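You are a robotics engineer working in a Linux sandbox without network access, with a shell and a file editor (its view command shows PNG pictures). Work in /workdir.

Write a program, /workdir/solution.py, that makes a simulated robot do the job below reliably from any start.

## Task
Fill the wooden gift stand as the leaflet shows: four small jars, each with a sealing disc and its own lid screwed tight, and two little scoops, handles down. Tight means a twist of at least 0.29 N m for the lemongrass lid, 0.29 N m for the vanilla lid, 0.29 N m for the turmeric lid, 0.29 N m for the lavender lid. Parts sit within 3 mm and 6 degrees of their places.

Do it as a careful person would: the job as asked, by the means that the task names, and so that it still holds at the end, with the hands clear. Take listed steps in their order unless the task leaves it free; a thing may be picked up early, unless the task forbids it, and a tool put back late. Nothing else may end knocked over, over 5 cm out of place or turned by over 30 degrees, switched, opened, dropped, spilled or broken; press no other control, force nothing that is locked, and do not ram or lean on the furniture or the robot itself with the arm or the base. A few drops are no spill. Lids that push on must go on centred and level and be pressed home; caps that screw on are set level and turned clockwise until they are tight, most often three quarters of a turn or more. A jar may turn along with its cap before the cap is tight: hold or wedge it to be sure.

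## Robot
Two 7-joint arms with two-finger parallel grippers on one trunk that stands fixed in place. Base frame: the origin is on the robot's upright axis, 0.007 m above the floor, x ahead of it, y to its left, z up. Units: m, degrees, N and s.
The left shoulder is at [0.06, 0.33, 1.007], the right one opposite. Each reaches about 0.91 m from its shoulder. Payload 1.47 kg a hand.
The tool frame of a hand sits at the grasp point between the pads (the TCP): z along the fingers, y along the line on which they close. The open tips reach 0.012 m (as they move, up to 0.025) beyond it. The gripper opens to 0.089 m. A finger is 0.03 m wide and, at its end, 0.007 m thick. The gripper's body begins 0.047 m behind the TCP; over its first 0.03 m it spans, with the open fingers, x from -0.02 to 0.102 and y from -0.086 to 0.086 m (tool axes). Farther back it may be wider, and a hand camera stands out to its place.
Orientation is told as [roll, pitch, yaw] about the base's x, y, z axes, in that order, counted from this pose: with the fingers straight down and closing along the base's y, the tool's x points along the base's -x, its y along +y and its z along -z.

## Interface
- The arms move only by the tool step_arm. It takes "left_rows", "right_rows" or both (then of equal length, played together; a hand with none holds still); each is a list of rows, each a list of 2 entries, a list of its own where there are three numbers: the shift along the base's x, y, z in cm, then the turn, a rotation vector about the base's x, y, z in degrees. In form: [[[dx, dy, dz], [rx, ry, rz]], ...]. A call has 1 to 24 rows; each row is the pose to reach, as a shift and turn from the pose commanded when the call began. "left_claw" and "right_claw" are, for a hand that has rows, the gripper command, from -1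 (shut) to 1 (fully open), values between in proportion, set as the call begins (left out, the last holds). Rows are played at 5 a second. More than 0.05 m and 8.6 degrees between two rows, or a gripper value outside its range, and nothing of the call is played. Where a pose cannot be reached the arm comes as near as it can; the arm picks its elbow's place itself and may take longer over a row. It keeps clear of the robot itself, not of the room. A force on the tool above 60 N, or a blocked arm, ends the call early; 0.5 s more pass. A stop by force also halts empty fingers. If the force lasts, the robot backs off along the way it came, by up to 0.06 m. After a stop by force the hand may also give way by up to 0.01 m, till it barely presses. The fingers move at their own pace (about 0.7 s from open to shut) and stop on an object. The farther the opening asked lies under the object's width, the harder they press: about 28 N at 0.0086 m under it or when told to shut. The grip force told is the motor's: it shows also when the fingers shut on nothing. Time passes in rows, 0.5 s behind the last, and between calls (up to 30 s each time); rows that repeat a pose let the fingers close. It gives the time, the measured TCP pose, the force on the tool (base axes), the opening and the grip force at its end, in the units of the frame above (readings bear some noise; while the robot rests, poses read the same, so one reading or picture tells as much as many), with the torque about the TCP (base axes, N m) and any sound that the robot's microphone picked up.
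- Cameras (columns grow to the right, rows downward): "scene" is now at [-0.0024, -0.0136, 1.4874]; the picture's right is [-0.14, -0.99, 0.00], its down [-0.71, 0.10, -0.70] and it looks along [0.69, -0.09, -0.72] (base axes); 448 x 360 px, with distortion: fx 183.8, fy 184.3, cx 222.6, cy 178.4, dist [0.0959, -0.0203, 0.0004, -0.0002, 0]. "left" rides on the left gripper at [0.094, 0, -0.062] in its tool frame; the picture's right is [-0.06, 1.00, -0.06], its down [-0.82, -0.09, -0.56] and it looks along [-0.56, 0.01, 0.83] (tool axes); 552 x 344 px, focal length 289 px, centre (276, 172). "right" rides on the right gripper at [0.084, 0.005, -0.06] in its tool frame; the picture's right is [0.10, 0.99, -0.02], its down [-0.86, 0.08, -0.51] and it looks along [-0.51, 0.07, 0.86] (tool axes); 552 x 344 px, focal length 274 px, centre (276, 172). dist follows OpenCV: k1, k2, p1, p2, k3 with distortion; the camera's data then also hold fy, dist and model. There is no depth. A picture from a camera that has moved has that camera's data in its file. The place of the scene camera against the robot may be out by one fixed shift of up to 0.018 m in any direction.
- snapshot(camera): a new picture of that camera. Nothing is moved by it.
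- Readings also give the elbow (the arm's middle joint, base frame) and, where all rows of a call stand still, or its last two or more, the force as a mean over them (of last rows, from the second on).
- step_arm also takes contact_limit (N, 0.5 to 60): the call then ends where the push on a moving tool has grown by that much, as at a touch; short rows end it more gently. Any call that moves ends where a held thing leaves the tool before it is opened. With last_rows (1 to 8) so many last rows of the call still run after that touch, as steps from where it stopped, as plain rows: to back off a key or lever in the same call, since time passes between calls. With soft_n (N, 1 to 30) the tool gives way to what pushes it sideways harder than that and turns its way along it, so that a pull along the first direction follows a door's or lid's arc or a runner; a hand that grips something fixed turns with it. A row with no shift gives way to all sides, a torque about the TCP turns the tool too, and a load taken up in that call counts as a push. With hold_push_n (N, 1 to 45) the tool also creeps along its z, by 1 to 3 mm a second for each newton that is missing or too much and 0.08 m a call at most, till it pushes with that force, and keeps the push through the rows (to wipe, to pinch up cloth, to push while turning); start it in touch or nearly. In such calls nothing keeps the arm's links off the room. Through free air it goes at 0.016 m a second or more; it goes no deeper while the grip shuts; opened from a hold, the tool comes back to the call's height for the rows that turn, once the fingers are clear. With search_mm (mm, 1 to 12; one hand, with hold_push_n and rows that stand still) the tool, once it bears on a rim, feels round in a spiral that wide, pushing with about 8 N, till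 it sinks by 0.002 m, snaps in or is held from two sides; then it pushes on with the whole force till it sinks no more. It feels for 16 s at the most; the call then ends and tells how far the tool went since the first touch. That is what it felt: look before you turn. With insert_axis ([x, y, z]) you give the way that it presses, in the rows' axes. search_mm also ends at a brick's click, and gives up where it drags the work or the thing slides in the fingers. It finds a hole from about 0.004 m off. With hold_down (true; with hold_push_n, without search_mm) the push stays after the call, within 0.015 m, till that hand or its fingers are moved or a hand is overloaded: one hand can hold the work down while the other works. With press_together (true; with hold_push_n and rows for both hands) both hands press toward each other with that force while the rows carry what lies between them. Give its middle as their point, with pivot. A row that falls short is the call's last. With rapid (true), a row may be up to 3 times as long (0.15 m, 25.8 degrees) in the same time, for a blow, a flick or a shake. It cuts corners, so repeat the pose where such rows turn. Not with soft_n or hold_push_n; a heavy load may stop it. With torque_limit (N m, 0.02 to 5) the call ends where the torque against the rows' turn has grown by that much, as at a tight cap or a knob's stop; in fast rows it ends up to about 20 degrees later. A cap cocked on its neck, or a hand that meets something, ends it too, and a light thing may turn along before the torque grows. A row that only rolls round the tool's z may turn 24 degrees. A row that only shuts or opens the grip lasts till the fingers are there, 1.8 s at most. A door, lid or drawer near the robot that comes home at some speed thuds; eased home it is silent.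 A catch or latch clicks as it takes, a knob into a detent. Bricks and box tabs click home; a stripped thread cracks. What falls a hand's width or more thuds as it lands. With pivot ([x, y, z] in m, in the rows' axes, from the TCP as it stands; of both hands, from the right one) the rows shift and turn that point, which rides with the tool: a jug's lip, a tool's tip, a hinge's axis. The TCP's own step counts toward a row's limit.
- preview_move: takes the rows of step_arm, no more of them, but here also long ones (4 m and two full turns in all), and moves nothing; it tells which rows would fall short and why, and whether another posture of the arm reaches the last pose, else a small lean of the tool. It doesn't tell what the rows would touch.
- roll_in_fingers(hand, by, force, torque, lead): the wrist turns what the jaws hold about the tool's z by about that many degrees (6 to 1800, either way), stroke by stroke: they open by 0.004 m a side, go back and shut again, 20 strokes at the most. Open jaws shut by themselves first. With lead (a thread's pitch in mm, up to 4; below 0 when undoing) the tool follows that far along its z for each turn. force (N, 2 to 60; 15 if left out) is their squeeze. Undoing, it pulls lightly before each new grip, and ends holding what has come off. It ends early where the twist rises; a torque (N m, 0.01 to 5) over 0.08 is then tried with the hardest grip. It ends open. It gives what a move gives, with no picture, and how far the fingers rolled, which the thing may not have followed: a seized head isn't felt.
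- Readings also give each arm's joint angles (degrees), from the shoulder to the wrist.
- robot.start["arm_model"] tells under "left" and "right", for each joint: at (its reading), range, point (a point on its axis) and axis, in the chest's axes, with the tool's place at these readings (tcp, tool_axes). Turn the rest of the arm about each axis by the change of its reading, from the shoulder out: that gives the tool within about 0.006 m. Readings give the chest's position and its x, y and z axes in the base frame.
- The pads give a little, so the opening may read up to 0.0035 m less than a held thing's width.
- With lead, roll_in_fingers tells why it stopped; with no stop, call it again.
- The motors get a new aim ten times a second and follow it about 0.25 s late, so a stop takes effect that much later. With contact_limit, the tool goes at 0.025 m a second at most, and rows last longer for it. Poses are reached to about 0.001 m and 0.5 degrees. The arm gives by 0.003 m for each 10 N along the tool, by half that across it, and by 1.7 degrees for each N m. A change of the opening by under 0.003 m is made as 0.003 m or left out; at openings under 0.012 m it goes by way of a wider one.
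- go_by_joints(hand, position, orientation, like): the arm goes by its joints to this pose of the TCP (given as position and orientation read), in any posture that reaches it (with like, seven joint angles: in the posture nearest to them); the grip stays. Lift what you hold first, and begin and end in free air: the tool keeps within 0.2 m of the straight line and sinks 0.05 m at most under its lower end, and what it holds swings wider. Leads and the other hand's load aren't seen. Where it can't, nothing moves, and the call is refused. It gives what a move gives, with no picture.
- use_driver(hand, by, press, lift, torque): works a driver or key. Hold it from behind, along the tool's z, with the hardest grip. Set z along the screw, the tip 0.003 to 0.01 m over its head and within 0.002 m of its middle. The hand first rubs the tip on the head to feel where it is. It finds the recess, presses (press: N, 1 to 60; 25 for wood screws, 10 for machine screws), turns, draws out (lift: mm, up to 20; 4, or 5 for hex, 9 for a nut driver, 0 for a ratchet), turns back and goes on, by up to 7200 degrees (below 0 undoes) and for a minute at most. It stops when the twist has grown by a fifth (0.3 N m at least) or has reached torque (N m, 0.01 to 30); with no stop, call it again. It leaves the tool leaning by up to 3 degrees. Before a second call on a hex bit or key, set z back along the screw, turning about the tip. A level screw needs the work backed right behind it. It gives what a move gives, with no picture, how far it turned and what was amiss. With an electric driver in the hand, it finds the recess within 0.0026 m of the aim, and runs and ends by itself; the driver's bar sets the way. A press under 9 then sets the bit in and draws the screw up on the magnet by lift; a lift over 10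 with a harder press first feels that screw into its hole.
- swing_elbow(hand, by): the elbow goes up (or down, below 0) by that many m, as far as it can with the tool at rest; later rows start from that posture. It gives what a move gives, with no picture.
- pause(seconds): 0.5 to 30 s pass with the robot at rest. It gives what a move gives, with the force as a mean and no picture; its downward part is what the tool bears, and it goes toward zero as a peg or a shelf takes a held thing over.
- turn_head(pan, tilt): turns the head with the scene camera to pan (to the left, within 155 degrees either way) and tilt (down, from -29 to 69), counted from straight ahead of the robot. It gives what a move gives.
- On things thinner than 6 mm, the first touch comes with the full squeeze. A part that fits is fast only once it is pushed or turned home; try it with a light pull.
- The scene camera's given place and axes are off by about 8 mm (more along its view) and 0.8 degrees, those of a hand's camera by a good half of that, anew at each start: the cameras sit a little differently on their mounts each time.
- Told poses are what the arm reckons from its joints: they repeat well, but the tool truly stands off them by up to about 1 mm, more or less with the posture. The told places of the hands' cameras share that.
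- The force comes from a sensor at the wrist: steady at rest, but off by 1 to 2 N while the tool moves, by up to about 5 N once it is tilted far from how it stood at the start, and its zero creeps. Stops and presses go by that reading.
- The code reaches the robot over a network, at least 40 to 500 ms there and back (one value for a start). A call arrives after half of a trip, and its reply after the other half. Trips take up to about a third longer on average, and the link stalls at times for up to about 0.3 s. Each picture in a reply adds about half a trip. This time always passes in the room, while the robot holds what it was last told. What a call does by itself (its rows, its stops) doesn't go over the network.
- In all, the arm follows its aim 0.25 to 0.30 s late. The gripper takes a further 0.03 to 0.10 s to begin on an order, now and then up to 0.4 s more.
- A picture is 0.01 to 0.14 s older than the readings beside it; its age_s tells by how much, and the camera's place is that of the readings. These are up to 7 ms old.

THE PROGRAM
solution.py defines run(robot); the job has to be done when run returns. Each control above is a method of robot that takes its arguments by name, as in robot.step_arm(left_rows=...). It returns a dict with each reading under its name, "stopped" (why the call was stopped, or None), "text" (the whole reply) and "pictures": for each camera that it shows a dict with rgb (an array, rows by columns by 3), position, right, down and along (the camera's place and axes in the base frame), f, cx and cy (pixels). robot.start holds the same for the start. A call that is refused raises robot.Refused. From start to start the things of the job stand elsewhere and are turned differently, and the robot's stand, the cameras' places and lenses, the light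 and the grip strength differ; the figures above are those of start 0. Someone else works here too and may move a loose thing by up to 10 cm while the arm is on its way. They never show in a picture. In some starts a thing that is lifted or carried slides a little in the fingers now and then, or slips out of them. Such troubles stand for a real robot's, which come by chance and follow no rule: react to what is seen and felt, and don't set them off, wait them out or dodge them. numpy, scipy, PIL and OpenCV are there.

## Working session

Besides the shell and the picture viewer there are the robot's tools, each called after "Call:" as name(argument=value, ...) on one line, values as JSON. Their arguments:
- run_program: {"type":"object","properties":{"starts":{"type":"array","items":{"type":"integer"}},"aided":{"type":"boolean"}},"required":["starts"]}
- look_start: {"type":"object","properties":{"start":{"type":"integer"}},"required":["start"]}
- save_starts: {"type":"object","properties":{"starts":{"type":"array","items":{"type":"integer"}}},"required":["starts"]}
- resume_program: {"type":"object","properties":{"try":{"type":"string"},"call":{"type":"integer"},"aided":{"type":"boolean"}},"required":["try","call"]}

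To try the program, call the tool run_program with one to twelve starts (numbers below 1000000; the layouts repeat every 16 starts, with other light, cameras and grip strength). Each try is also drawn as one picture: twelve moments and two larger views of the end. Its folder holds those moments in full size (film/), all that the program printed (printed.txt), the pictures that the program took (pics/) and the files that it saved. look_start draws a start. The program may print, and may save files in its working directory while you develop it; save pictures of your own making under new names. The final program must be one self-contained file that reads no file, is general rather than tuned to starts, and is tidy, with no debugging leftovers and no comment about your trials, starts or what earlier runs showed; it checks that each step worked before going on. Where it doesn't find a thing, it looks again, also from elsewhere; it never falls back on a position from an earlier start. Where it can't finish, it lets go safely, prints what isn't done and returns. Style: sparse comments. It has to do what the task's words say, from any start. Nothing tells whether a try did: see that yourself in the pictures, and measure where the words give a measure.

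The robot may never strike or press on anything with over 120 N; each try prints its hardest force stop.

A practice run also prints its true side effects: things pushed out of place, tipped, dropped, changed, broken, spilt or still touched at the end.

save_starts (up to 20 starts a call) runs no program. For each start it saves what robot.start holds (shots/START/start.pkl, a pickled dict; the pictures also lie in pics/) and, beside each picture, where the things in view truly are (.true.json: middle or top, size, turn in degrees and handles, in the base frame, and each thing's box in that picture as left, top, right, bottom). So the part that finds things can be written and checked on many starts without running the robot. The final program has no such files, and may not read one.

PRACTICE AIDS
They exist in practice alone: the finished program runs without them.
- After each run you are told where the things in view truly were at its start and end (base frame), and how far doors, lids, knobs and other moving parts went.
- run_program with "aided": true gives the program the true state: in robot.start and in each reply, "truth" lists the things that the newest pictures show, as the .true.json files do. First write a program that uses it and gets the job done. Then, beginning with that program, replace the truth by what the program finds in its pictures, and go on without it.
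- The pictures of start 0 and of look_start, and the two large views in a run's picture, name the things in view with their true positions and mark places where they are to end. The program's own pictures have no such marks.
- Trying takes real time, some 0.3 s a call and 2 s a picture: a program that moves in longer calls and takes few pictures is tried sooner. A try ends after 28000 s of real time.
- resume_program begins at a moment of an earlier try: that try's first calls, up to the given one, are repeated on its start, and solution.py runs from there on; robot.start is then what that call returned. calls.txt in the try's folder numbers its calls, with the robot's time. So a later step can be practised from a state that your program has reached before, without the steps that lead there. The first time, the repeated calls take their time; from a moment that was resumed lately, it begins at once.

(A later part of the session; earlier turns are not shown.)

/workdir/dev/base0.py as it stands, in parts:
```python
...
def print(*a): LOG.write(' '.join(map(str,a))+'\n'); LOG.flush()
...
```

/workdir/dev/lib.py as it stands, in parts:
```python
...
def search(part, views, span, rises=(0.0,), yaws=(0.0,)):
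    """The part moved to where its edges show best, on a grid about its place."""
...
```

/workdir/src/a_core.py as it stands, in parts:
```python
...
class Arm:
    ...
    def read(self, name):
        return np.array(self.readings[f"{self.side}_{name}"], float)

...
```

Call:
run_program(starts=[0,1,2,4,6,8,9,10], aided=true)

```text
start 0: the program ran to its end; ended at 1398 s after 869 calls; force stops 0; side effects: batch jar lavender was dropped, not set down; picture: runs/016_start0/film.png
truly, at the start (base frame, m): gift stand middle [0.559, -0.079, 0.902], turned -101.0 degrees; small lemongrass jar middle [0.653, 0.252, 0.924], turned 29.0 degrees; sealing disc middle [0.529, -0.284, 0.905], turned -179.0 degrees; small vanilla jar middle [0.597, 0.147, 0.924], turned -115.0 degrees; sealing disc middle [0.529, -0.352, 0.905], turned -179.0 degrees; small turmeric jar middle [0.522, 0.179, 0.924], turned -84.0 degrees; sealing disc middle [0.53, -0.42, 0.905], turned -179.0 degrees; small lavender jar middle [0.53, 0.281, 0.924], turned 40.0 degrees; sealing disc middle [0.531, -0.489, 0.905], turned -179.0 degrees; little wooden scoop middle [0.497, 0.116, 0.936], turned -65.0 degrees; little wooden scoop middle [0.653, 0.08, 0.928], turned -167.0 degrees; lemongrass lid middle [0.622, -0.344, 0.907], turned 14.0 degrees; vanilla lid middle [0.633, -0.416, 0.907], turned 44.0 degrees; turmeric lid middle [0.596, -0.497, 0.907], turned 14.0 degrees; lavender lid middle [0.595, -0.279, 0.907], turned -58.0 degrees; jar board middle [0.556, 0.188, 0.901], turned -103.0 degrees
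truly, at the end (base frame, m): gift stand middle [0.553, -0.128, 0.902], turned -93.0 degrees; small lemongrass jar middle [0.598, -0.088, 0.922], turned -77.0 degrees; small vanilla jar middle [0.593, -0.173, 0.922], turned -174.0 degrees; small turmeric jar middle [0.513, -0.084, 0.922], turned -125.0 degrees; sealing disc middle [0.454, -0.134, 0.912], turned -180.0 degrees; small lavender jar middle [0.509, -0.169, 0.922], turned 173.0 degrees; little wooden scoop middle [0.559, -0.024, 0.932], turned -75.0 degrees; little wooden scoop middle [0.546, -0.233, 0.932], turned 174.0 degrees; lemongrass lid middle [0.598, -0.088, 0.942], turned 47.0 degrees; vanilla lid middle [0.593, -0.173, 0.942], turned 24.0 degrees; turmeric lid middle [0.513, -0.084, 0.942], turned 11.0 degrees; lavender lid middle [0.509, -0.169, 0.942], turned -159.0 degrees; jar leaflet middle [0.583, 0.53, 1.025], turned -92.0 degrees; lid board middle [0.572, -0.39, 0.897], turned -90.0 degrees; jar board middle [0.556, 0.188, 0.901], turned -103.0 degrees
vanilla disc: the disc is not in the fingers as it should be
turmeric lid: the lid did not go home
tightening the lemongrass lid: the closed jar slipped out of the fingers
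tightening the lavender lid: the hand fell short of its goal

start 1: the program ran to its end; ended at 1432 s after 705 calls; force stops 0; side effects: none; picture: runs/016_start1/film.png
truly, at the start (base frame, m): gift stand middle [0.578, -0.015, 0.904], turned -89.0 degrees; small lemongrass jar middle [0.525, 0.297, 0.926], turned 99.0 degrees; sealing disc middle [0.51, -0.236, 0.907], turned -166.0 degrees; small vanilla jar middle [0.6, 0.32, 0.926], turned -64.0 degrees; sealing disc middle [0.528, -0.309, 0.907], turned -166.0 degrees; small turmeric jar middle [0.479, 0.232, 0.926], turned -94.0 degrees; sealing disc middle [0.547, -0.383, 0.907], turned -166.0 degrees; small lavender jar middle [0.577, 0.211, 0.926], turned 103.0 degrees; sealing disc middle [0.566, -0.456, 0.907], turned -166.0 degrees; little wooden scoop middle [0.495, 0.168, 0.938], turned 117.0 degrees; little wooden scoop middle [0.599, 0.151, 0.938], turned 133.0 degrees; lemongrass lid middle [0.579, -0.207, 0.909], turned 110.0 degrees; vanilla lid middle [0.646, -0.43, 0.909], turned -60.0 degrees; turmeric lid middle [0.619, -0.364, 0.909], turned 110.0 degrees; lavender lid middle [0.609, -0.278, 0.909], turned 52.0 degrees; jar board middle [0.554, 0.232, 0.903], turned -88.0 degrees
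truly, at the end (base frame, m): gift stand middle [0.578, -0.015, 0.904], turned -89.0 degrees; small lemongrass jar middle [0.62, 0.028, 0.924], turned 6.0 degrees; small vanilla jar middle [0.622, -0.056, 0.924], turned -104.0 degrees; small turmeric jar middle [0.536, 0.027, 0.924], turned -172.0 degrees; small lavender jar middle [0.537, -0.058, 0.924], turned 44.0 degrees; little wooden scoop middle [0.496, 0.167, 0.938], turned 117.0 degrees; little wooden scoop middle [0.581, -0.119, 0.934], turned 113.0 degrees; lemongrass lid middle [0.62, 0.028, 0.944], turned 151.0 degrees; vanilla lid middle [0.622, -0.056, 0.944], turned -61.0 degrees; turmeric lid middle [0.536, 0.027, 0.944], turned 154.0 degrees; lavender lid middle [0.537, -0.058, 0.944], turned 49.0 degrees; jar leaflet middle [0.585, 0.572, 1.027], turned -88.0 degrees; lid board middle [0.574, -0.337, 0.899], turned -76.0 degrees; jar board middle [0.554, 0.232, 0.903], turned -88.0 degrees
truly, parts that move: power key slides from 0 (shut) to 2 (open) mm: -0 at the start, -0 to -0 on the way, -0 at the end
tightening the lemongrass lid: the hand was stopped on its way: stopped in row 18 (right hand): the arm was blocked (forearm on something outside); the commanded pose is now the measured one
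tightening the lemongrass lid: the hand was stopped on its way: stopped in row 18 (right hand): the arm was blocked (forearm on something outside); the commanded pose is now the measured one
tightening the lemongrass lid: the hand was stopped on its way: stopped in row 18 (right hand): the arm was blocked (forearm on something outside); the commanded pose is now the measured one
scoop: the scoop is not in the fingers as it should be
scoop: the scoop is not in the fingers as it should be
scoop: the scoop is not in the fingers as it should be

start 2: the program ran to its end; ended at 1839 s after 1063 calls; force stops 0; side effects: batch jar turmeric was dropped, not set down; picture: runs/016_start2/film.png
truly, at the start (base frame, m): gift stand middle [0.581, -0.164, 0.905], turned -97.0 degrees; small lemongrass jar middle [0.531, 0.15, 0.927], turned -144.0 degrees; sealing disc middle [0.524, -0.35, 0.909], turned 160.0 degrees; small vanilla jar middle [0.518, 0.054, 0.927], turned 129.0 degrees; sealing disc middle [0.499, -0.418, 0.909], turned 160.0 degrees; small turmeric jar middle [0.651, 0.159, 0.927], turned -92.0 degrees; sealing disc middle [0.475, -0.485, 0.909], turned 160.0 degrees; small lavender jar middle [0.603, 0.081, 0.927], turned 175.0 degrees; sealing disc middle [0.451, -0.552, 0.909], turned 160.0 degrees; little wooden scoop middle [0.587, -0.012, 0.939], turned 2.0 degrees; little wooden scoop middle [0.62, -0.013, 0.939], turned -109.0 degrees; lemongrass lid middle [0.554, -0.504, 0.911], turned 13.0 degrees; vanilla lid middle [0.516, -0.576, 0.911], turned 65.0 degrees; turmeric lid middle [0.597, -0.448, 0.911], turned 167.0 degrees; lavender lid middle [0.597, -0.373, 0.911], turned 138.0 degrees; lid board middle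 [0.527, -0.466, 0.9], turned -110.0 degrees
truly, at the end (base frame, m): gift stand middle [0.582, -0.165, 0.905], turned -97.0 degrees; small lemongrass jar middle [0.629, -0.127, 0.925], turned 152.0 degrees; small vanilla jar middle [0.618, -0.213, 0.925], turned 30.0 degrees; small turmeric jar middle [0.55, -0.117, 0.931], turned 127.0 degrees; small lavender jar middle [0.534, -0.202, 0.925], turned 99.0 degrees; little wooden scoop middle [0.569, -0.268, 0.935], turned 22.0 degrees; little wooden scoop middle [0.594, -0.06, 0.935], turned -109.0 degrees; lemongrass lid middle [0.629, -0.127, 0.945], turned 5.0 degrees; vanilla lid middle [0.618, -0.213, 0.945], turned 61.0 degrees; turmeric lid middle [0.544, -0.116, 0.95], turned 50.0 degrees; lavender lid middle [0.534, -0.202, 0.945], turned 139.0 degrees; jar leaflet middle [0.634, 0.447, 1.028], turned -97.0 degrees; lid board middle [0.528, -0.466, 0.9], turned -110.0 degrees
tightening the turmeric lid: the hand fell short of its goal
tightening the turmeric lid: the hand fell short of its goal
tightening the turmeric lid: the closed jar is no longer where it was
lemongrass lid: the lid did not go home
tightening the lemongrass lid: the hand was stopped on its way: stopped in row 18 (right hand): the arm was blocked (forearm on something outside); the commanded pose is now the measured one
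tightening the lemongrass lid: the hand was stopped on its way: stopped in row 19 (right hand): the arm was blocked (forearm on something outside); the commanded pose is now the measured one
tightening the lemongrass lid: the hand was stopped on its way: stopped in row 19 (right hand): the arm was blocked (forearm on something outside); the commanded pose is now the measured one
tightening the lavender lid: the hand was stopped on its way: stopped in row 20 (right hand): the arm was blocked (forearm on something outside); the commanded pose is now the measured one
tightening the lavender lid: the hand was stopped on its way: stopped in row 20 (right hand): the arm was blocked (forearm on something outside); the commanded pose is now the measured one
tightening the lavender lid: the hand fell short of its goal

start 4: the program ran to its end; ended at 2514 s after 1464 calls; force stops 0; side effects: batch jar turmeric was dropped, not set down; picture: runs/016_start4/film.png
truly, at the start (base frame, m): gift stand middle [0.677, 0.101, 0.901], turned -88.0 degrees; small lemongrass jar middle [0.632, 0.417, 0.923], turned 175.0 degrees; sealing disc middle [0.607, -0.094, 0.905], turned -170.0 degrees; small vanilla jar middle [0.585, 0.331, 0.923], turned 77.0 degrees; sealing disc middle [0.618, -0.159, 0.905], turned -170.0 degrees; small turmeric jar middle [0.711, 0.432, 0.923], turned 9.0 degrees; sealing disc middle [0.629, -0.224, 0.905], turned -170.0 degrees; small lavender jar middle [0.677, 0.352, 0.923], turned -170.0 degrees; sealing disc middle [0.64, -0.29, 0.905], turned -170.0 degrees; little wooden scoop middle [0.555, 0.246, 0.927], turned 49.0 degrees; little wooden scoop middle [0.694, 0.268, 0.935], turned -96.0 degrees; lemongrass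 lid middle [0.681, -0.081, 0.906], turned 3.0 degrees; vanilla lid middle [0.702, -0.219, 0.906], turned -152.0 degrees; turmeric lid middle [0.731, -0.285, 0.906], turned 57.0 degrees; lavender lid middle [0.692, -0.147, 0.906], turned 136.0 degrees; jar leaflet middle [0.624, 0.695, 1.025], turned -87.0 degrees
truly, at the end (base frame, m): gift stand middle [0.678, 0.099, 0.901], turned -88.0 degrees; small lemongrass jar middle [0.719, 0.142, 0.921], turned 29.0 degrees; small vanilla jar middle [0.72, 0.056, 0.921], turned -6.0 degrees; small turmeric jar middle [0.635, 0.14, 0.921], turned -133.0 degrees; small lavender jar middle [0.637, 0.054, 0.921], turned -100.0 degrees; sealing disc middle [0.669, -0.259, 0.905], turned 178.0 degrees; little wooden scoop middle [0.674, 0.203, 0.931], turned 38.0 degrees; little wooden scoop middle [0.681, -0.007, 0.931], turned -116.0 degrees; lemongrass lid middle [0.719, 0.142, 0.942], turned -2.0 degrees; vanilla lid middle [0.72, 0.056, 0.946], turned 176.0 degrees; turmeric lid middle [0.635, 0.14, 0.942], turned 19.0 degrees; lavender lid middle [0.637, 0.054, 0.942], turned -137.0 degrees; jar board middle [0.656, 0.353, 0.9], turned -93.0 degrees
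truly, parts that move: tare key slides from 0 (shut) to 2 (open) mm: -0 at the start, -0 to -0 on the way, -0 at the end; power key slides from 0 (shut) to 2 (open) mm: -0 at the start, -0 to -0 on the way, -0 at the end
tightening the turmeric lid: the hand fell short of its goal
tightening the turmeric lid: the closed jar slipped out of the fingers
tightening the turmeric lid: the hand fell short of its goal
tightening the lemongrass lid: the hand fell short of its goal
tightening the lemongrass lid: the hand fell short of its goal
tightening the lemongrass lid: the hand fell short of its goal
tightening the vanilla lid: the hand was stopped on its way: stopped in row 18 (right hand): the arm was blocked (forearm on something outside); the commanded pose is now the measured one
tightening the vanilla lid: the closed jar is no longer where it was
tightening the vanilla lid: the hand was stopped on its way: stopped in row 18 (right hand): the arm was blocked; the commanded pose is now the measured one
scoop: the scoop is not in the fingers as it should be
scoop: the scoop is not in the fingers as it should be

start 6: the program ran to its end; ended at 1270 s after 766 calls; force stops 0; side effects: none; picture: runs/016_start6/film.png
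truly, at the start (base frame, m): gift stand middle [0.653, 0.075, 0.916], turned -82.0 degrees; small lemongrass jar middle [0.591, 0.414, 0.938], turned -33.0 degrees; sealing disc middle [0.577, -0.106, 0.919], turned -173.0 degrees; small vanilla jar middle [0.699, 0.333, 0.938], turned -134.0 degrees; sealing disc middle [0.586, -0.173, 0.919], turned -173.0 degrees; small turmeric jar middle [0.587, 0.316, 0.938], turned 10.0 degrees; sealing disc middle [0.594, -0.24, 0.919], turned -173.0 degrees; small lavender jar middle [0.67, 0.41, 0.938], turned -145.0 degrees; sealing disc middle [0.603, -0.307, 0.919], turned -173.0 degrees; little wooden scoop middle [0.573, 0.245, 0.95], turned -96.0 degrees; little wooden scoop middle [0.589, 0.23, 0.95], turned -177.0 degrees; lemongrass lid middle [0.689, -0.302, 0.921], turned 131.0 degrees; vanilla lid middle [0.644, -0.097, 0.921], turned 10.0 degrees; turmeric lid middle [0.66, -0.239, 0.921], turned -74.0 degrees; lavender lid middle [0.664, -0.163, 0.921], turned -101.0 degrees; jar lid middle [0.777, -0.679, 0.914], turned -37.0 degrees
truly, at the end (base frame, m): gift stand middle [0.654, 0.074, 0.916], turned -82.0 degrees; small lemongrass jar middle [0.69, 0.122, 0.936], turned 154.0 degrees; small vanilla jar middle [0.701, 0.038, 0.936], turned -164.0 degrees; small turmeric jar middle [0.605, 0.11, 0.936], turned -30.0 degrees; sealing disc middle [0.617, 0.026, 0.955], turned -94.0 degrees; small lavender jar middle [0.617, 0.026, 0.936], turned 145.0 degrees; sealing disc middle [0.701, 0.038, 0.955], turned -141.0 degrees; little wooden scoop middle [0.573, 0.245, 0.95], turned -96.0 degrees; little wooden scoop middle [0.589, 0.23, 0.95], turned -177.0 degrees; lemongrass lid middle [0.69,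 0.122, 0.956], turned 64.0 degrees; vanilla lid middle [0.641, -0.078, 0.921], turned 13.0 degrees; turmeric lid middle [0.605, 0.11, 0.956], turned -5.0 degrees; lavender lid middle [0.667, -0.131, 0.921], turned -104.0 degrees; jar board middle [0.637, 0.332, 0.915], turned -89.0 degrees; lid board middle [0.631, -0.2, 0.911], turned -83.0 degrees; jar leaflet middle [0.626, 0.684, 1.039], turned -88.0 degrees
truly, parts that move: power key slides from 0 (shut) to 2 (open) mm: -0 at the start, -0 to -0 on the way, -0 at the end
tightening the turmeric lid: the hand fell short of its goal
tightening the turmeric lid: the hand was stopped on its way: stopped in row 19 (right hand): the arm was blocked; the commanded pose is now the measured one
tightening the turmeric lid: the hand was stopped on its way: stopped in row 19 (right hand): the arm was blocked (forearm on something outside); the commanded pose is now the measured one
lemongrass lid: the lid slipped out of the fingers
tightening the lemongrass lid: the hand was stopped on its way: stopped in row 19 (right hand): the arm was blocked; the commanded pose is now the measured one
tightening the lemongrass lid: the second hand met something on its way to the jar
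tightening the lemongrass lid: the hand fell short of its goal
lavender lid: the hand fell short of its goal
lavender lid: the hand fell short of its goal
lavender lid: the hand fell short of its goal
vanilla lid: the hand fell short of its goal
vanilla lid: the hand fell short of its goal
vanilla lid: the hand fell short of its goal
scoop: the hand fell short of its goal
scoop: the hand fell short of its goal
scoop: the hand fell short of its goal
scoop: the hand fell short of its goal
scoop: the hand fell short of its goal
scoop: the hand fell short of its goal
CRASH

start 8: the program ran to its end; ended at 1736 s after 957 calls; force stops 1, the hardest at 60 N; side effects: pressed on table with the arm or base; picture: runs/016_start8/film.png
truly, at the start (base frame, m): gift stand middle [0.55, 0.069, 0.902], turned -86.0 degrees; small lemongrass jar middle [0.597, 0.394, 0.924], turned -119.0 degrees; sealing disc middle [0.494, -0.111, 0.905], turned -179.0 degrees; small vanilla jar middle [0.491, 0.306, 0.924], turned 138.0 degrees; sealing disc middle [0.495, -0.177, 0.905], turned -179.0 degrees; small turmeric jar middle [0.571, 0.311, 0.924], turned -149.0 degrees; sealing disc middle [0.496, -0.243, 0.905], turned -179.0 degrees; small lavender jar middle [0.524, 0.397, 0.924], turned -115.0 degrees; sealing disc middle [0.498, -0.309, 0.905], turned -179.0 degrees; little wooden scoop middle [0.508, 0.226, 0.936], turned -133.0 degrees; little wooden scoop middle [0.438, 0.253, 0.928], turned 125.0 degrees; lemongrass lid middle [0.575, -0.255, 0.907], turned -80.0 degrees; vanilla lid middle [0.584, -0.103, 0.907], turned -152.0 degrees; turmeric lid middle [0.563, -0.328, 0.907], turned -116.0 degrees; lavender lid middle [0.578, -0.186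, 0.907], turned 139.0 degrees; lid board middle [0.535, -0.209, 0.897], turned -89.0 degrees
truly, at the end (base frame, m): gift stand middle [0.554, 0.07, 0.902], turned -88.0 degrees; small lemongrass jar middle [0.595, 0.112, 0.922], turned -167.0 degrees; small vanilla jar middle [0.598, 0.028, 0.922], turned 58.0 degrees; small turmeric jar middle [0.51, 0.11, 0.922], turned 141.0 degrees; small lavender jar middle [0.513, 0.025, 0.922], turned 136.0 degrees; little wooden scoop middle [0.557, -0.035, 0.932], turned -153.0 degrees; little wooden scoop middle [0.551, 0.175, 0.932], turned 104.0 degrees; lemongrass lid middle [0.595, 0.112, 0.945], turned 111.0 degrees; vanilla lid middle [0.598, 0.028, 0.942], turned 148.0 degrees; turmeric lid middle [0.51, 0.11, 0.943], turned -42.0 degrees; lavender lid middle [0.513, 0.025, 0.942], turned 119.0 degrees; jar board middle [0.558, 0.327, 0.901], turned -86.0 degrees; jar leaflet middle [0.524, 0.67, 1.025], turned -88.0 degrees; lid board middle [0.557, -0.182, 0.897], turned -88.0 degrees
truly, parts that move: power key slides from 0 (shut) to 2 (open) mm: -0 at the start, -0 to -0 on the way, -0 at the end
turmeric lid: the hand fell short of its goal
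turmeric lid: it is nowhere to be seen
turmeric lid: it is nowhere to be seen
tightening the turmeric lid: the hand was stopped on its way: stopped in row 19 (right hand): the arm was blocked (forearm on something outside); the commanded pose is now the measured one
tightening the turmeric lid: the hand was stopped on its way: stopped in row 19 (right hand): the arm was blocked (forearm on something outside); the commanded pose is now the measured one
tightening the turmeric lid: the hand was stopped on its way: stopped in row 19 (right hand): the arm was blocked (forearm on something outside); the commanded pose is now the measured one
lemongrass lid: the hand fell short of its goal
lemongrass lid: it is nowhere to be seen
lemongrass lid: it is nowhere to be seen
tightening the lemongrass lid: the hand was stopped on its way: stopped in row 17 (right hand): the arm was blocked (forearm on something outside); the commanded pose is now the measured one
tightening the lemongrass lid: the hand was stopped on its way: stopped in row 17 (right hand): the arm was blocked (forearm on something outside); the commanded pose is now the measured one
tightening the lemongrass lid: the hand was stopped on its way: stopped in row 18 (right hand): the arm was blocked (forearm on something outside); the commanded pose is now the measured one
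tightening the lavender lid: the hand was stopped on its way: stopped in row 19 (right hand): the arm was blocked; the commanded pose is now the measured one
tightening the lavender lid: the hand was stopped on its way: stopped in row 19 (right hand): the arm was blocked (forearm on something outside); the commanded pose is now the measured one
tightening the lavender lid: the hand was stopped on its way: stopped in row 19 (right hand): the arm was blocked (forearm on something outside); the commanded pose is now the measured one
tightening the vanilla lid: the hand fell short of its goal
tightening the vanilla lid: the hand was stopped on its way: stopped in row 19 (right hand): the arm was blocked (forearm on something outside); the commanded pose is now the measured one
tightening the vanilla lid: the hand was stopped on its way: stopped in row 19 (right hand): the force on the tool passed its limit at 60 N (the readings are from after the stop); the commanded pose is now the measured one

start 9: the program ran to its end; ended at 1754 s after 1061 calls; force stops 0; side effects: batch jar turmeric was dropped, not set down; picture: runs/016_start9/film.png
truly, at the start (base frame, m): gift stand middle [0.511, 0.03, 0.905], turned -87.0 degrees; small lemongrass jar middle [0.503, 0.256, 0.927], turned -101.0 degrees; sealing disc middle [0.49, -0.15, 0.909], turned -178.0 degrees; small vanilla jar middle [0.491, 0.351, 0.927], turned -106.0 degrees; sealing disc middle [0.493, -0.224, 0.909], turned -178.0 degrees; small turmeric jar middle [0.57, 0.277, 0.927], turned 18.0 degrees; sealing disc middle [0.495, -0.299, 0.909], turned -178.0 degrees; small lavender jar middle [0.583, 0.343, 0.927], turned 134.0 degrees; sealing disc middle [0.498, -0.373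, 0.909], turned -178.0 degrees; little wooden scoop middle [0.459, 0.191, 0.939], turned -93.0 degrees; little wooden scoop middle [0.583, 0.185, 0.939], turned -100.0 degrees; lemongrass lid middle [0.58, -0.208, 0.911], turned 62.0 degrees; vanilla lid middle [0.582, -0.305, 0.911], turned -84.0 degrees; turmeric lid middle [0.616, -0.403, 0.907], turned -116.0 degrees; lavender lid middle [0.557, -0.142, 0.911], turned -70.0 degrees; jar board middle [0.528, 0.284, 0.904], turned -88.0 degrees
truly, at the end (base frame, m): gift stand middle [0.511, 0.03, 0.905], turned -87.0 degrees; small lemongrass jar middle [0.552, 0.074, 0.925], turned -139.0 degrees; small vanilla jar middle [0.556, -0.011, 0.925], turned 146.0 degrees; small turmeric jar middle [0.466, 0.07, 0.925], turned -168.0 degrees; small lavender jar middle [0.471, -0.015, 0.925], turned -3.0 degrees; little wooden scoop middle [0.504, 0.164, 0.905], turned -67.0 degrees; little wooden scoop middle [0.516, -0.075, 0.935], turned -120.0 degrees; lemongrass lid middle [0.552, 0.074, 0.945], turned 101.0 degrees; vanilla lid middle [0.556, -0.011, 0.945], turned -95.0 degrees; turmeric lid middle [0.466, 0.07, 0.946], turned -150.0 degrees; lavender lid middle [0.471, -0.015, 0.946], turned -85.0 degrees; jar leaflet middle [0.528, 0.628, 1.029], turned -87.0 degrees; jar board middle [0.528, 0.284, 0.904], turned -88.0 degrees; lid board middle [0.532, -0.26, 0.9], turned -88.0 degrees
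truly, parts that move: power key slides from 0 (shut) to 2 (open) mm: -0 at the start, -0 to -0 on the way, -0 at the end; tare key slides from 0 (shut) to 2 (open) mm: -0 at the start, -0 to -0 on the way, -0 at the end
tightening the turmeric lid: the hand fell short of its goal
tightening the turmeric lid: the hand fell short of its goal
tightening the turmeric lid: the hand fell short of its goal
scoop: the scoop is not in the fingers as it should be
scoop: it is nowhere to be seen
scoop: it is nowhere to be seen
scoop: it is nowhere to be seen

start 10: the program ran to its end; ended at 1898 s after 975 calls; force stops 0; side effects: none; picture: runs/016_start10/film.png
truly, at the start (base frame, m): gift stand middle [0.667, -0.141, 0.906], turned -95.0 degrees; small lemongrass jar middle [0.604, 0.134, 0.928], turned -151.0 degrees; sealing disc middle [0.585, -0.31, 0.91], turned 173.0 degrees; small vanilla jar middle [0.611, 0.214, 0.928], turned -157.0 degrees; sealing disc middle [0.577, -0.374, 0.91], turned 173.0 degrees; small turmeric jar middle [0.715, 0.106, 0.928], turned 103.0 degrees; sealing disc middle [0.568, -0.439, 0.91], turned 173.0 degrees; small lavender jar middle [0.731, 0.186, 0.928], turned -41.0 degrees; sealing disc middle [0.56, -0.503, 0.91], turned 173.0 degrees; little wooden scoop middle [0.645, 0.039, 0.94], turned 114.0 degrees; little wooden scoop middle [0.708, 0.047, 0.94], turned -98.0 degrees; lemongrass lid middle [0.655, -0.385, 0.912], turned -21.0 degrees; vanilla lid middle [0.653, -0.314, 0.912], turned -122.0 degrees; turmeric lid middle [0.68, -0.558, 0.908], turned 44.0 degrees; lavender lid middle [0.642, -0.467, 0.912], turned -50.0 degrees; jar leaflet middle [0.707, 0.472, 1.03], turned -96.0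 degrees
truly, at the end (base frame, m): gift stand middle [0.669, -0.14, 0.906], turned -95.0 degrees; small lemongrass jar middle [0.714, -0.101, 0.926], turned -160.0 degrees; small vanilla jar middle [0.708, -0.187, 0.926], turned 76.0 degrees; small turmeric jar middle [0.631, -0.095, 0.926], turned 78.0 degrees; small lavender jar middle [0.624, -0.179, 0.932], turned 160.0 degrees; little wooden scoop middle [0.678, -0.035, 0.937], turned 102.0 degrees; little wooden scoop middle [0.708, 0.047, 0.94], turned -98.0 degrees; lemongrass lid middle [0.714, -0.101, 0.947], turned 35.0 degrees; vanilla lid middle [0.708, -0.187, 0.947], turned 170.0 degrees; turmeric lid middle [0.631, -0.095, 0.947], turned 57.0 degrees; lavender lid middle [0.629, -0.179, 0.952], turned -82.0 degrees; lid board middle [0.614, -0.4, 0.901], turned -98.0 degrees; jar leaflet middle [0.707, 0.472, 1.03], turned -96.0 degrees
truly, parts that move: power key slides from 0 (shut) to 2 (open) mm: -0 at the start, -0 to -0 on the way, -0 at the end
turmeric jar: the jar slipped out of the fingers
tightening the turmeric lid: the hand was stopped on its way: stopped in row 19 (right hand): the arm was blocked (forearm on something outside); the commanded pose is now the measured one
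lemongrass lid: the lid is no longer where it was
tightening the lemongrass lid: the hand was stopped on its way: stopped in row 19 (right hand): the arm was blocked; the commanded pose is now the measured one
tightening the lemongrass lid: the hand was stopped on its way: stopped in row 19 (right hand): the arm was blocked (forearm on something outside); the commanded pose is now the measured one
tightening the lemongrass lid: the closed jar slipped out of the fingers
tightening the lavender lid: the hand fell short of its goal
tightening the lavender lid: the closed jar is no longer where it was
tightening the lavender lid: the closed jar is no longer where it was
scoop: the scoop is not in the fingers as it should be
scoop: the scoop is not in the fingers as it should be
scoop: the scoop is not in the fingers as it should be
scoop: the scoop is not in the fingers as it should be
```

```bash
cd /workdir && for s in 0 1 2 4 6 8 9 10; do echo "== $s $(grep END runs/016_start$s/log.txt)"; grep -E 'SOUND|slipped|left the tool' runs/016_start$s/log.txt | sed 's/stopped in row//; s/the held thing left the tool.*/LEFT/' | cut -c1-100 | tr '\n' ';' | cut -c1-900; echo; done; echo; grep -A28 -m1 'twistplan' runs/016_start0/log.txt | cut -c1-130
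```

```text
== 0 [869] END real 1874 cpu 105 pics 215
[163] STOP  2 (right hand): LEFT;[164] STOP  3 (right hand): LEFT;[237] STOP  2 (right hand): LEFT;[238] STOP  3 (right hand): LEFT;[495] STOP  6 (left hand): LEFT;[495] TROUBLE tightening the lemongrass lid the closed jar slipped out of the fingers;

== 1 [705] END real 2148 cpu 105 pics 192
[164] STOP  2 (right hand): LEFT;[349] SOUND ['the right forearm leant on something, up to 44 N', 'stops so far: 1'];[350] SOUND ['stops so far: 1'];[351] SOUND ['stops so far: 1'];[352] SOUND ['stops so far: 1'];[353] SOUND ['stops so far: 1'];[354] SOUND ['stops so far: 1'];[355] SOUND ['stops so far: 1'];[356] SOUND ['stops so far: 1'];[357] SOUND ['stops so far: 1'];[359] SOUND ['stops so far: 1'];[361] SOUND ['stops so far: 1'];[363] SOUND ['stops so far: 1'];[365] SOUND ['stops so far: 1'];[366] SOUND ['stops so far: 1'];[368] SOUND ['stops so far: 1'];[370] SOUND ['stops so far: 1'];[372] SOUND ['stops so far: 1'];[374] SOUND ['stops so far: 1'];[376] SOUND ['stops so far: 1'];[377] SOUND ['stops so far: 1'];[378] SOUND ['stops so far: 1'];[379] SOUND ['stops so far: 1'];[381] SOUND ['stops so far: 1'];[382] SOUND ['the right forearm leant on something, up to 103 N', 'hardest pres

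== 2 [1063] END real 2835 cpu 172 pics 285
[661] SOUND ['the right forearm leant on something, up to 37 N', 'hardest press of base, trunk or ar;[662] SOUND ['hardest press of base, trunk or arm so far: 35 N', 'stops so far: 1'];[663] SOUND ['hardest press of base, trunk or arm so far: 35 N', 'stops so far: 1'];[664] SOUND ['hardest press of base, trunk or arm so far: 35 N', 'stops so far: 1'];[665] SOUND ['hardest press of base, trunk or arm so far: 35 N', 'stops so far: 1'];[666] SOUND ['hardest press of base, trunk or arm so far: 35 N', 'stops so far: 1'];[667] SOUND ['hardest press of base, trunk or arm so far: 35 N', 'stops so far: 1'];[668] SOUND ['hardest press of base, trunk or arm so far: 35 N', 'stops so far: 1'];[669] SOUND ['hardest press of base, trunk or arm so far: 35 N', 'stops so far: 1'];[671] SOUND ['hardest press of base, trunk or arm so far: 35 N', 'stops so far: 1'];[673] SOUND ['hardest press of base, trunk 

== 4 [1464] END real 4231 cpu 140 pics 246
[203] STOP  3 (right hand): LEFT;[464] STOP  2 (left hand): LEFT;[558] STOP  4 (left hand): LEFT;[559] STOP  1 (left hand): LEFT;[562] TROUBLE tightening the turmeric lid the closed jar slipped out of the fingers;[1046] SOUND ['the right forearm leant on something, up to 31 N', 'hardest press of base, trunk or a;[1047] SOUND ['the right forearm leant on something, up to 28 N', 'hardest press of base, trunk or a;[1048] SOUND ['the right forearm leant on something, up to 27 N', 'hardest press of base, trunk or a;[1049] SOUND ['the right forearm leant on something, up to 28 N', 'hardest press of base, trunk or a;[1050] SOUND ['hardest press of base, trunk or arm so far: 31 N'];[1051] SOUND ['hardest press of base, trunk or arm so far: 31 N'];[1052] SOUND ['hardest press of base, trunk or arm so far: 31 N'];[1053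] SOUND ['hardest press of base, trunk or arm so far: 31 N'];[1054] SOUND ['hard

== 6 [766] END real 2532 cpu 90 pics 159
[271] SOUND ['the right forearm leant on something, up to 13 N'];[272] SOUND ['the right forearm leant on something, up to 13 N'];[273] SOUND ['the right forearm leant on something, up to 13 N'];[274] SOUND ['the right forearm leant on something, up to 13 N'];[304] SOUND ['the right forearm leant on something, up to 18 N', 'stops so far: 1'];[305] SOUND ['stops so far: 1'];[306] SOUND ['stops so far: 1'];[307] SOUND ['stops so far: 1'];[308] SOUND ['stops so far: 1'];[309] SOUND ['stops so far: 1'];[310] SOUND ['stops so far: 1'];[311] SOUND ['stops so far: 1'];[312] SOUND ['stops so far: 1'];[314] SOUND ['stops so far: 1'];[316] SOUND ['stops so far: 1'];[318] SOUND ['stops so far: 1'];[320] SOUND ['stops so far: 1'];[321] SOUND ['stops so far: 1'];[323] SOUND ['stops so far: 1'];[325] SOUND ['stops so far: 1'];[327] SOUND ['stops so far: 1'];[329] SOUND ['stops so far: 1'];[331] SOUND 

== 8 [957] END real 2160 cpu 203 pics 290
[316] SOUND ['the right forearm leant on something, up to 26 N', 'stops so far: 1'];[317] SOUND ['stops so far: 1'];[318] SOUND ['stops so far: 1'];[319] SOUND ['stops so far: 1'];[320] SOUND ['stops so far: 1'];[321] SOUND ['stops so far: 1'];[322] SOUND ['stops so far: 1'];[323] SOUND ['stops so far: 1'];[324] SOUND ['stops so far: 1'];[326] SOUND ['stops so far: 1'];[328] SOUND ['stops so far: 1'];[330] SOUND ['stops so far: 1'];[332] SOUND ['stops so far: 1'];[333] SOUND ['stops so far: 1'];[335] SOUND ['stops so far: 1'];[337] SOUND ['stops so far: 1'];[339] SOUND ['stops so far: 1'];[341] SOUND ['stops so far: 1'];[343] SOUND ['stops so far: 1'];[344] SOUND ['stops so far: 1'];[345] SOUND ['stops so far: 1'];[346] SOUND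 ['stops so far: 1'];[348] SOUND ['stops so far: 1'];[349] SOUND ['the right forearm leant on something, up to 29 N', 'stops so far: 2'];[350] SOUND ['stops so far: 

== 9 [1061] END real 3181 cpu 174 pics 261
[361] SOUND ['heard: thud'];[568] SOUND ['heard: thud'];

== 10 [975] END real 2418 cpu 139 pics 271
[64] STOP  5 (left hand): LEFT;[64] TROUBLE turmeric jar the jar slipped out of the fingers;[169] STOP  2 (right hand): LEFT;[170] STOP  3 (right hand): LEFT;[211] STOP  2 (right hand): LEFT;[324] SOUND ['the right forearm leant on something, up to 23 N', 'stops so far: 1'];[325] SOUND ['stops so far: 1'];[326] SOUND ['stops so far: 1'];[327] SOUND ['stops so far: 1'];[328] SOUND ['stops so far: 1'];[329] SOUND ['stops so far: 1'];[330] SOUND ['stops so far: 1'];[331] SOUND ['stops so far: 1'];[332] SOUND ['stops so far: 1'];[334] SOUND ['stops so far: 1'];[336] SOUND ['stops so far: 1'];[338] SOUND ['stops so far: 1'];[340] SOUND ['stops so far: 1'];[341] SOUND ['stops so far: 1'];[343] SOUND ['stops so far: 1'];[345] SOUND ['stops so far: 1'];[347] SOUND ['stops so far: 1'];[349] SOUND ['stops so far: 1'];[351] SOUND ['stops so far: 1'];[352] SOUND ['stops so far: 1'];[353] SOUND ['sto


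[405] twistplan left 45 -80 0.1050 90 89 15.1000
[410] take closed jar 0.9306 0.9410 0.0000 ERR [-0.2  0.4 -0.2] t0 turm
[415] follow 0.6736 [-0.3  0.4 -0. ] 0.6875 [-0.8  1.  -0.2] 0.9000
[415] load closed jar ERR [0.4 0.1 0. ] t1 turm
[418] follow 0.6875 [-0.1  0.4 -0.1] 0.6806 [-0.5  0.1 -0.1] 0.6000
[418] load closed jar ERR [-0.5 -0.2  0. ] t1 turm
[421] clasp 0.0536 0.0023 [-0.9 -0.2 -0.6] [-0.2  0.1  0.3]
[423] twist 10.0000 0.2313 0.3930 [-0.7 -0.7 -2.2] jar-124 lid21
[425] twist 15.7168 0.3644 0.5270 [-1.7 -0.7 -0.8] jar-124 lid15
[427] twist 18.1078 0.4347 0.5788 [ 0.1 -1.1 -2.2] jar-124 lid13
[429] twist 20.1078 0.4861 0.6034 [-1.  -0.8 -2.2] jar-124 lid11
[432] follow 0.6736 [-0.1  0.4 -0.2] 0.6736 [-0.7  0.  -0.1] 0.8000
[432] load closed jar ERR [ 0.1 -0.3  0.1] t0 turm
[435] lower [0. 0.] 0.0000 ERR [ 0.2  0.2 -0.2] t0 turm
[441] track 0.8394 [-0.   0.7  0. ] -0.1000 ERR [-0.3  0.  -0.2] t0 gift
[441] inspect closed jar 0.8854 [ 0.1 -0.2 -0. ] 0.2000 ERR [-0.4  0.8 -0.2] t0 turm
[441] == lemongrass lid
[441] plan lid lemongrass right 20 -50 50 0.0000 1.6000 clear 14.0000
[446] take lid 0.9931 0.9062 0.0000 ERR [-0.5  0.1  0.8] t0 lemo
[451] follow 0.6875 [-0.8  0.2 -1. ] 0.6944 [-0.6  0.  -0.7] 0.4000
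[451] load lid ERR [0.1 0.4 0.7] t0 lemo
[453] follow 0.8056 [-0.1 -0.  -0.8] 0.7986 [ 0.   0.1 -0.6] 0.4000
[453] load lid ERR [-0.7 -0.8  0.6] t0 lemo
[453] track 0.9484 [ 0.1 -0.3  0. ] 0.1000 ERR [-0.2 -0.3 -0.2] t0 gift
[453] under 1.0000 [-0.2 -1. ] ERR [-0.6 -0.2 37.6] t0 lemo
[455] follow 0.7708 [-0.3 -0.5 -0.8] 0.7708 [-0.3 -0.5 -0.7] 0.2000
[455] load lid ERR [-0.2 -0.1  0.7] t0 lemo
[457] lower [0. 0.] 0.6000 ERR [-0.8 -0.3  0.7] t0 lemo
[458] stroke 320 [0.6 1.9 5.6] 0.0478 ERR [-0.8 -0.3  0.8] t0 lemo jar-35 lid23
```

```bash
cd /workdir && cat > dev/odd.py <<'E'
import sys,re,glob,numpy as np
def vecs(l): return [np.array(x.split(),float) for x in re.findall(r'\[([-\d. e]+ [-\d. e]+)\]',l)]
for run in sys.argv[2:]:
    print('##',run); L=open(run+'/log.txt').read().split('\n')
    for i,l in enumerate(L):
        w=l.split()
        if len(w)<3 or w[1] not in sys.argv[1].split(','): continue
        v=vecs(l); t=re.search(r' t(\d+) ',l); t=int(t[1]) if t else 0; odd=True
        if w[1]=='load':
            f=vecs(L[i-1]); odd=v and (abs(v[-1]).max()>2.2 or t>2) or (len(f)==1 and abs(f[0]).max()>2.5)
            if odd: l=l+' <'+L[i-1].split('follow')[-1]
        if w[1]=='take': odd=v and abs(v[-1]).max()>1.8 or t>2
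        if w[1]=='inspect': odd=abs(v[0]).max()>2 or t>2 or float(re.findall(r'\d\.\d{4}',l)[0])<.6
        if w[1]=='track': odd=float(w[2])<.6 or abs(v[0]).max()>3
        if odd: print(re.sub(r' +',' ',re.sub(r'(\.\d\d)\d\d',r'\1',l))[:150])
E
python3 dev/odd.py load,take,near runs/016_start{0,2,4,6,10} | grep -v 'load disc'| head -70
```

```text
## runs/016_start0
[726] load closed jar ERR [-0.1 1.7 3.4] t1 lave < 0.78 [ 0.3 -0.9 -2.6] 0.77 [ 0.1 -1.2 -2.5] 0.50
## runs/016_start2
[373] take closed jar 0.52 0.88 14.50 ERR [ 5.3 -0.9 8.5] t15 turm
[378] load closed jar ERR [ 6.2 -0.1 8.1] t14 turm < 0.79 [-0.2 -0.1 0.2] 0.79 [-0.5 -0.2 0.1] 0.50
[468] near 0.43 ERR [-7.6 0.1 4.6] t18 turm
## runs/016_start4
[263] take closed jar 0.45 0.92 0.50 ERR [-0.8 -1.7 3.9] t0 turm
[268] load closed jar ERR [-1. -0.8 3.4] t0 turm < 0.79 [-0.1 -0. 0. ] 0.83 [-0.5 0.1 -0.1] 0.50
[271] load closed jar ERR [-1. -0.6 3.9] t0 turm < 0.82 [-0.4 -0.3 -0.3] 0.83 [ 0.2 -0.8 -0.1] 0.90
[742] take closed jar 0.45 0.96 0.40 ERR [-1. -0.9 4.4] t0 lemo
[747] load closed jar ERR [-1.3 -0.4 4.6] t0 lemo < 0.84 [ 0.1 0.1 -0.3] 0.84 [ 0.3 -0.4 -0.2] 0.60
[750] load closed jar ERR [-1.3 -0.7 4.6] t0 lemo < 0.84 [ 0.3 -0.1 -0.2] 0.83 [ 0.6 -0.6 -0.1] 0.70
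[1116] take closed jar 0.73 0.75 1.30 ERR [-2.7 -1.3 3.2] t0 lave
[1121] load closed jar ERR [-2.7 -1. 2.4] t0 lave < 0.75 [ 0.1 -0.1 -0.1] 0.75 [ 1.3 -0.5 0.4] 1.40
[1124] load closed jar ERR [-2.4 -0.6 3.2] t1 lave < 0.74 [ 0.2 -0.3 -0.5] 0.76 [ 1.6 -0.8 0. ] 1.80
[1203] load closed jar ERR [-1. -1.2 3.2] t1 lave < 0.79 [ 0.1 -0.2 -1.9] 0.77 [ 0.5 0.4 -2.1] 0.90
[1281] take closed jar 0.56 0.98 1.40 ERR [-2.4 -1. 4.7] t0 vani
[1286] load closed jar ERR [-1.7 -1.2 4.3] t0 vani < 0.81 [-0.4 0.3 -0.3] 0.80 [ 0.2 0.5 -0.2] 0.80
[1312] near 0.44 ERR [-0.5 -2. 0.5] t0 vani
[1332] take closed jar 0.53 0.96 1.00 ERR [-2.1 -1.2 5. ] t0 vani
[1337] load closed jar ERR [-2.4 -0.6 4.7] t0 vani < 0.79 [ 0.3 -0.2 -0.1] 0.80 [ 0.5 -0.2 -0.1] 0.20
## runs/016_start6
[746] load closed jar ERR [ 2.8 -4.3 7.1] t12 lemo < 0.21 [ 0.4 -1.1 0.9] 0.65 [ 0.4 -1.5 -0.9] 11.90
## runs/016_start10
[152] load jar ERR [-0.1 0.2 -2.5] t0 vani < 0.48 [ 0.2 0.4 -4. ]
[249] take lid 0.93 0.95 9.20 ERR [-0.6 1.9 5.1] t9 turm
[254] load lid ERR [-0.8 1. 5.6] t9 turm < 0.77 [-0.2 0.5 -0.7] 0.79 [-0.1 0.5 -0.7] 0.50
[384] near 0.41 ERR [ 4.8 -9.4 1.3] t0 lemo
[699] near 0.44 ERR [5.6 0.1 2.3] t14 lave
[717] near 0.42 ERR [ 6.7 -1. 2.3] t14 lave
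[866] take scoop 0.90 0.65 0.00 ERR [ 1.2 -1.5 -7.7] t0 litt
[871] load scoop ERR [ 1.1 -1.8 -7.5] t0 litt < 0.29 [-0.5 0.6 -0.3] 0.33 [0. 6.7 2.2] 4.30
```

```bash
cd /workdir && f() { grep -E "^($2) " runs/016_start$1/mycalls.txt | sed -E 's/ q\[[^]]*\]//; s/\[.(stops|hardest).*//' | cut -c1-175; echo; }; f 0 '49[1-5]'; f 4 '55[6-9]|56[0-2]'; f 10 '6[1-4]'; grep -n -E 'slipped' runs/016_start{6,10}/log.txt | cut -c1-120
```

```text
491 773.5 l  [4, 7] [0.5953, -0.0818, 0.9629] [0.1, 45.0, 100.3] F[-1.5, -0.9, 0.5] T0.17 w0.0668/0.0 ngrass lid [0.597, -0.087, 0.942] y62 t0  
492 774.7 l  [2, -1.0] [0.5953, -0.0818, 0.9632] [0.1, 45.0, 100.3] F[-1.6, -0.8, 0.3] T0.17 w0.0569/27.9 ngrass lid [0.596, -0.087, 0.942] y62 t0  
493 775.9 l  [3] [0.5954, -0.0819, 0.9711] [0.1, 44.9, 100.3] F[-1.4, -0.7, -0.6] T0.14 w0.0569/27.6 ngrass lid [0.596, -0.087, 0.95] y62 t0  
494 snap left #144
495 778.0 l  [11] [0.5953, -0.0818, 1.0271] [0.0, 44.9, 100.3] F[-1.5, -0.9, -0.1] T0.15 w0.0/20.9  row 6 (left hand): the held thing left the tool; the commanded pose is now 

556 924.8 l  [0.46, 5] [0.6315, 0.1503, 1.0685] [-0.3, 44.9, 110.5] F[5.0, 6.0, 3.3] T0.2 w0.0511/23.3 rmeric lid [0.638, 0.136, 1.038] y56 t1  
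557 926.3 l  [4] [0.6315, 0.1503, 1.0686] [-0.3, 44.9, 110.4] F[4.9, 5.9, 3.4] T0.17 w0.0511/22.8 aling disc [0.638, 0.136, 1.037] y93 t1  
558 928.6 l  [0.46, 4] [0.6287, 0.145, 1.0715] [-0.3, 45.2, 101.9] F[0.5, 0.0, 3.9] T0.01 w0.0/22.3 aling disc [0.637, 0.139, 1.037] y93 t2 row 4 (left hand): the held thing l
559 929.5 r  [2, 0.798] [0.6367, 0.1316, 1.008] [-27.9, 89.7, -126.1] F[-0.1, 0.0, 0.0] T-0.01 w0.0796/0.1 rmeric lid [0.634, 0.141, 0.942] y44 t0 row 1 (left hand): the held 
560 931.2 r  [5, 0.798] [0.6328, 0.1316, 1.0169] [-25.3, 89.9, -106.0] F[0.0, -0.1, 0.2] T0.0 w0.0796/0.0 rmeric lid [0.634, 0.141, 0.942] y44 t0  
561 933.9 r  [9] [0.6434, 0.0621, 1.0166] [-27.9, 89.9, -108.6] F[-0.2, 0.2, 0.3] T-0.03 w0.0796/0.0 aling disc [0.637, 0.055, 0.941] y-92 t0  
562 938.6 r  [19] [0.36, -0.4099, 1.2174] [0.1, 5.3, -179.9] F[0.1, 0.2, 0.1] T0.0 w0.0796/0.1   

61 123.7 l  [2, -1.0] [0.7125, 0.11, 0.9496] [0.1, 20.0, 120.1] F[-0.2, -0.3, 0.0] T0.02 w0.0539/28.0 rmeric jar [0.715, 0.106, 0.928] y103 t0  
62 126.0 l  [7] [0.7128, 0.1098, 0.9742] [0.0, 20.0, 120.1] F[-0.3, 0.0, -1.8] T0.01 w0.0539/27.9 rmeric jar [0.715, 0.106, 0.953] y103 t0  
63 snap left #25
64 128.9 l  [20] [0.7128, 0.1105, 1.0613] [0.1, 19.8, 120.0] F[-0.2, -0.4, -0.1] T0.02 w0.0/21.1  row 5 (left hand): the held thing left the tool; the commanded pose is now th

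runs/016_start6/log.txt:250:[370] TROUBLE lemongrass lid the lid slipped out of the fingers
runs/016_start10/log.txt:28:[64] TROUBLE turmeric jar the jar slipped out of the fingers
runs/016_start10/log.txt:438:[520] TROUBLE tightening the lemongrass lid the closed jar slipped out of the fingers
```

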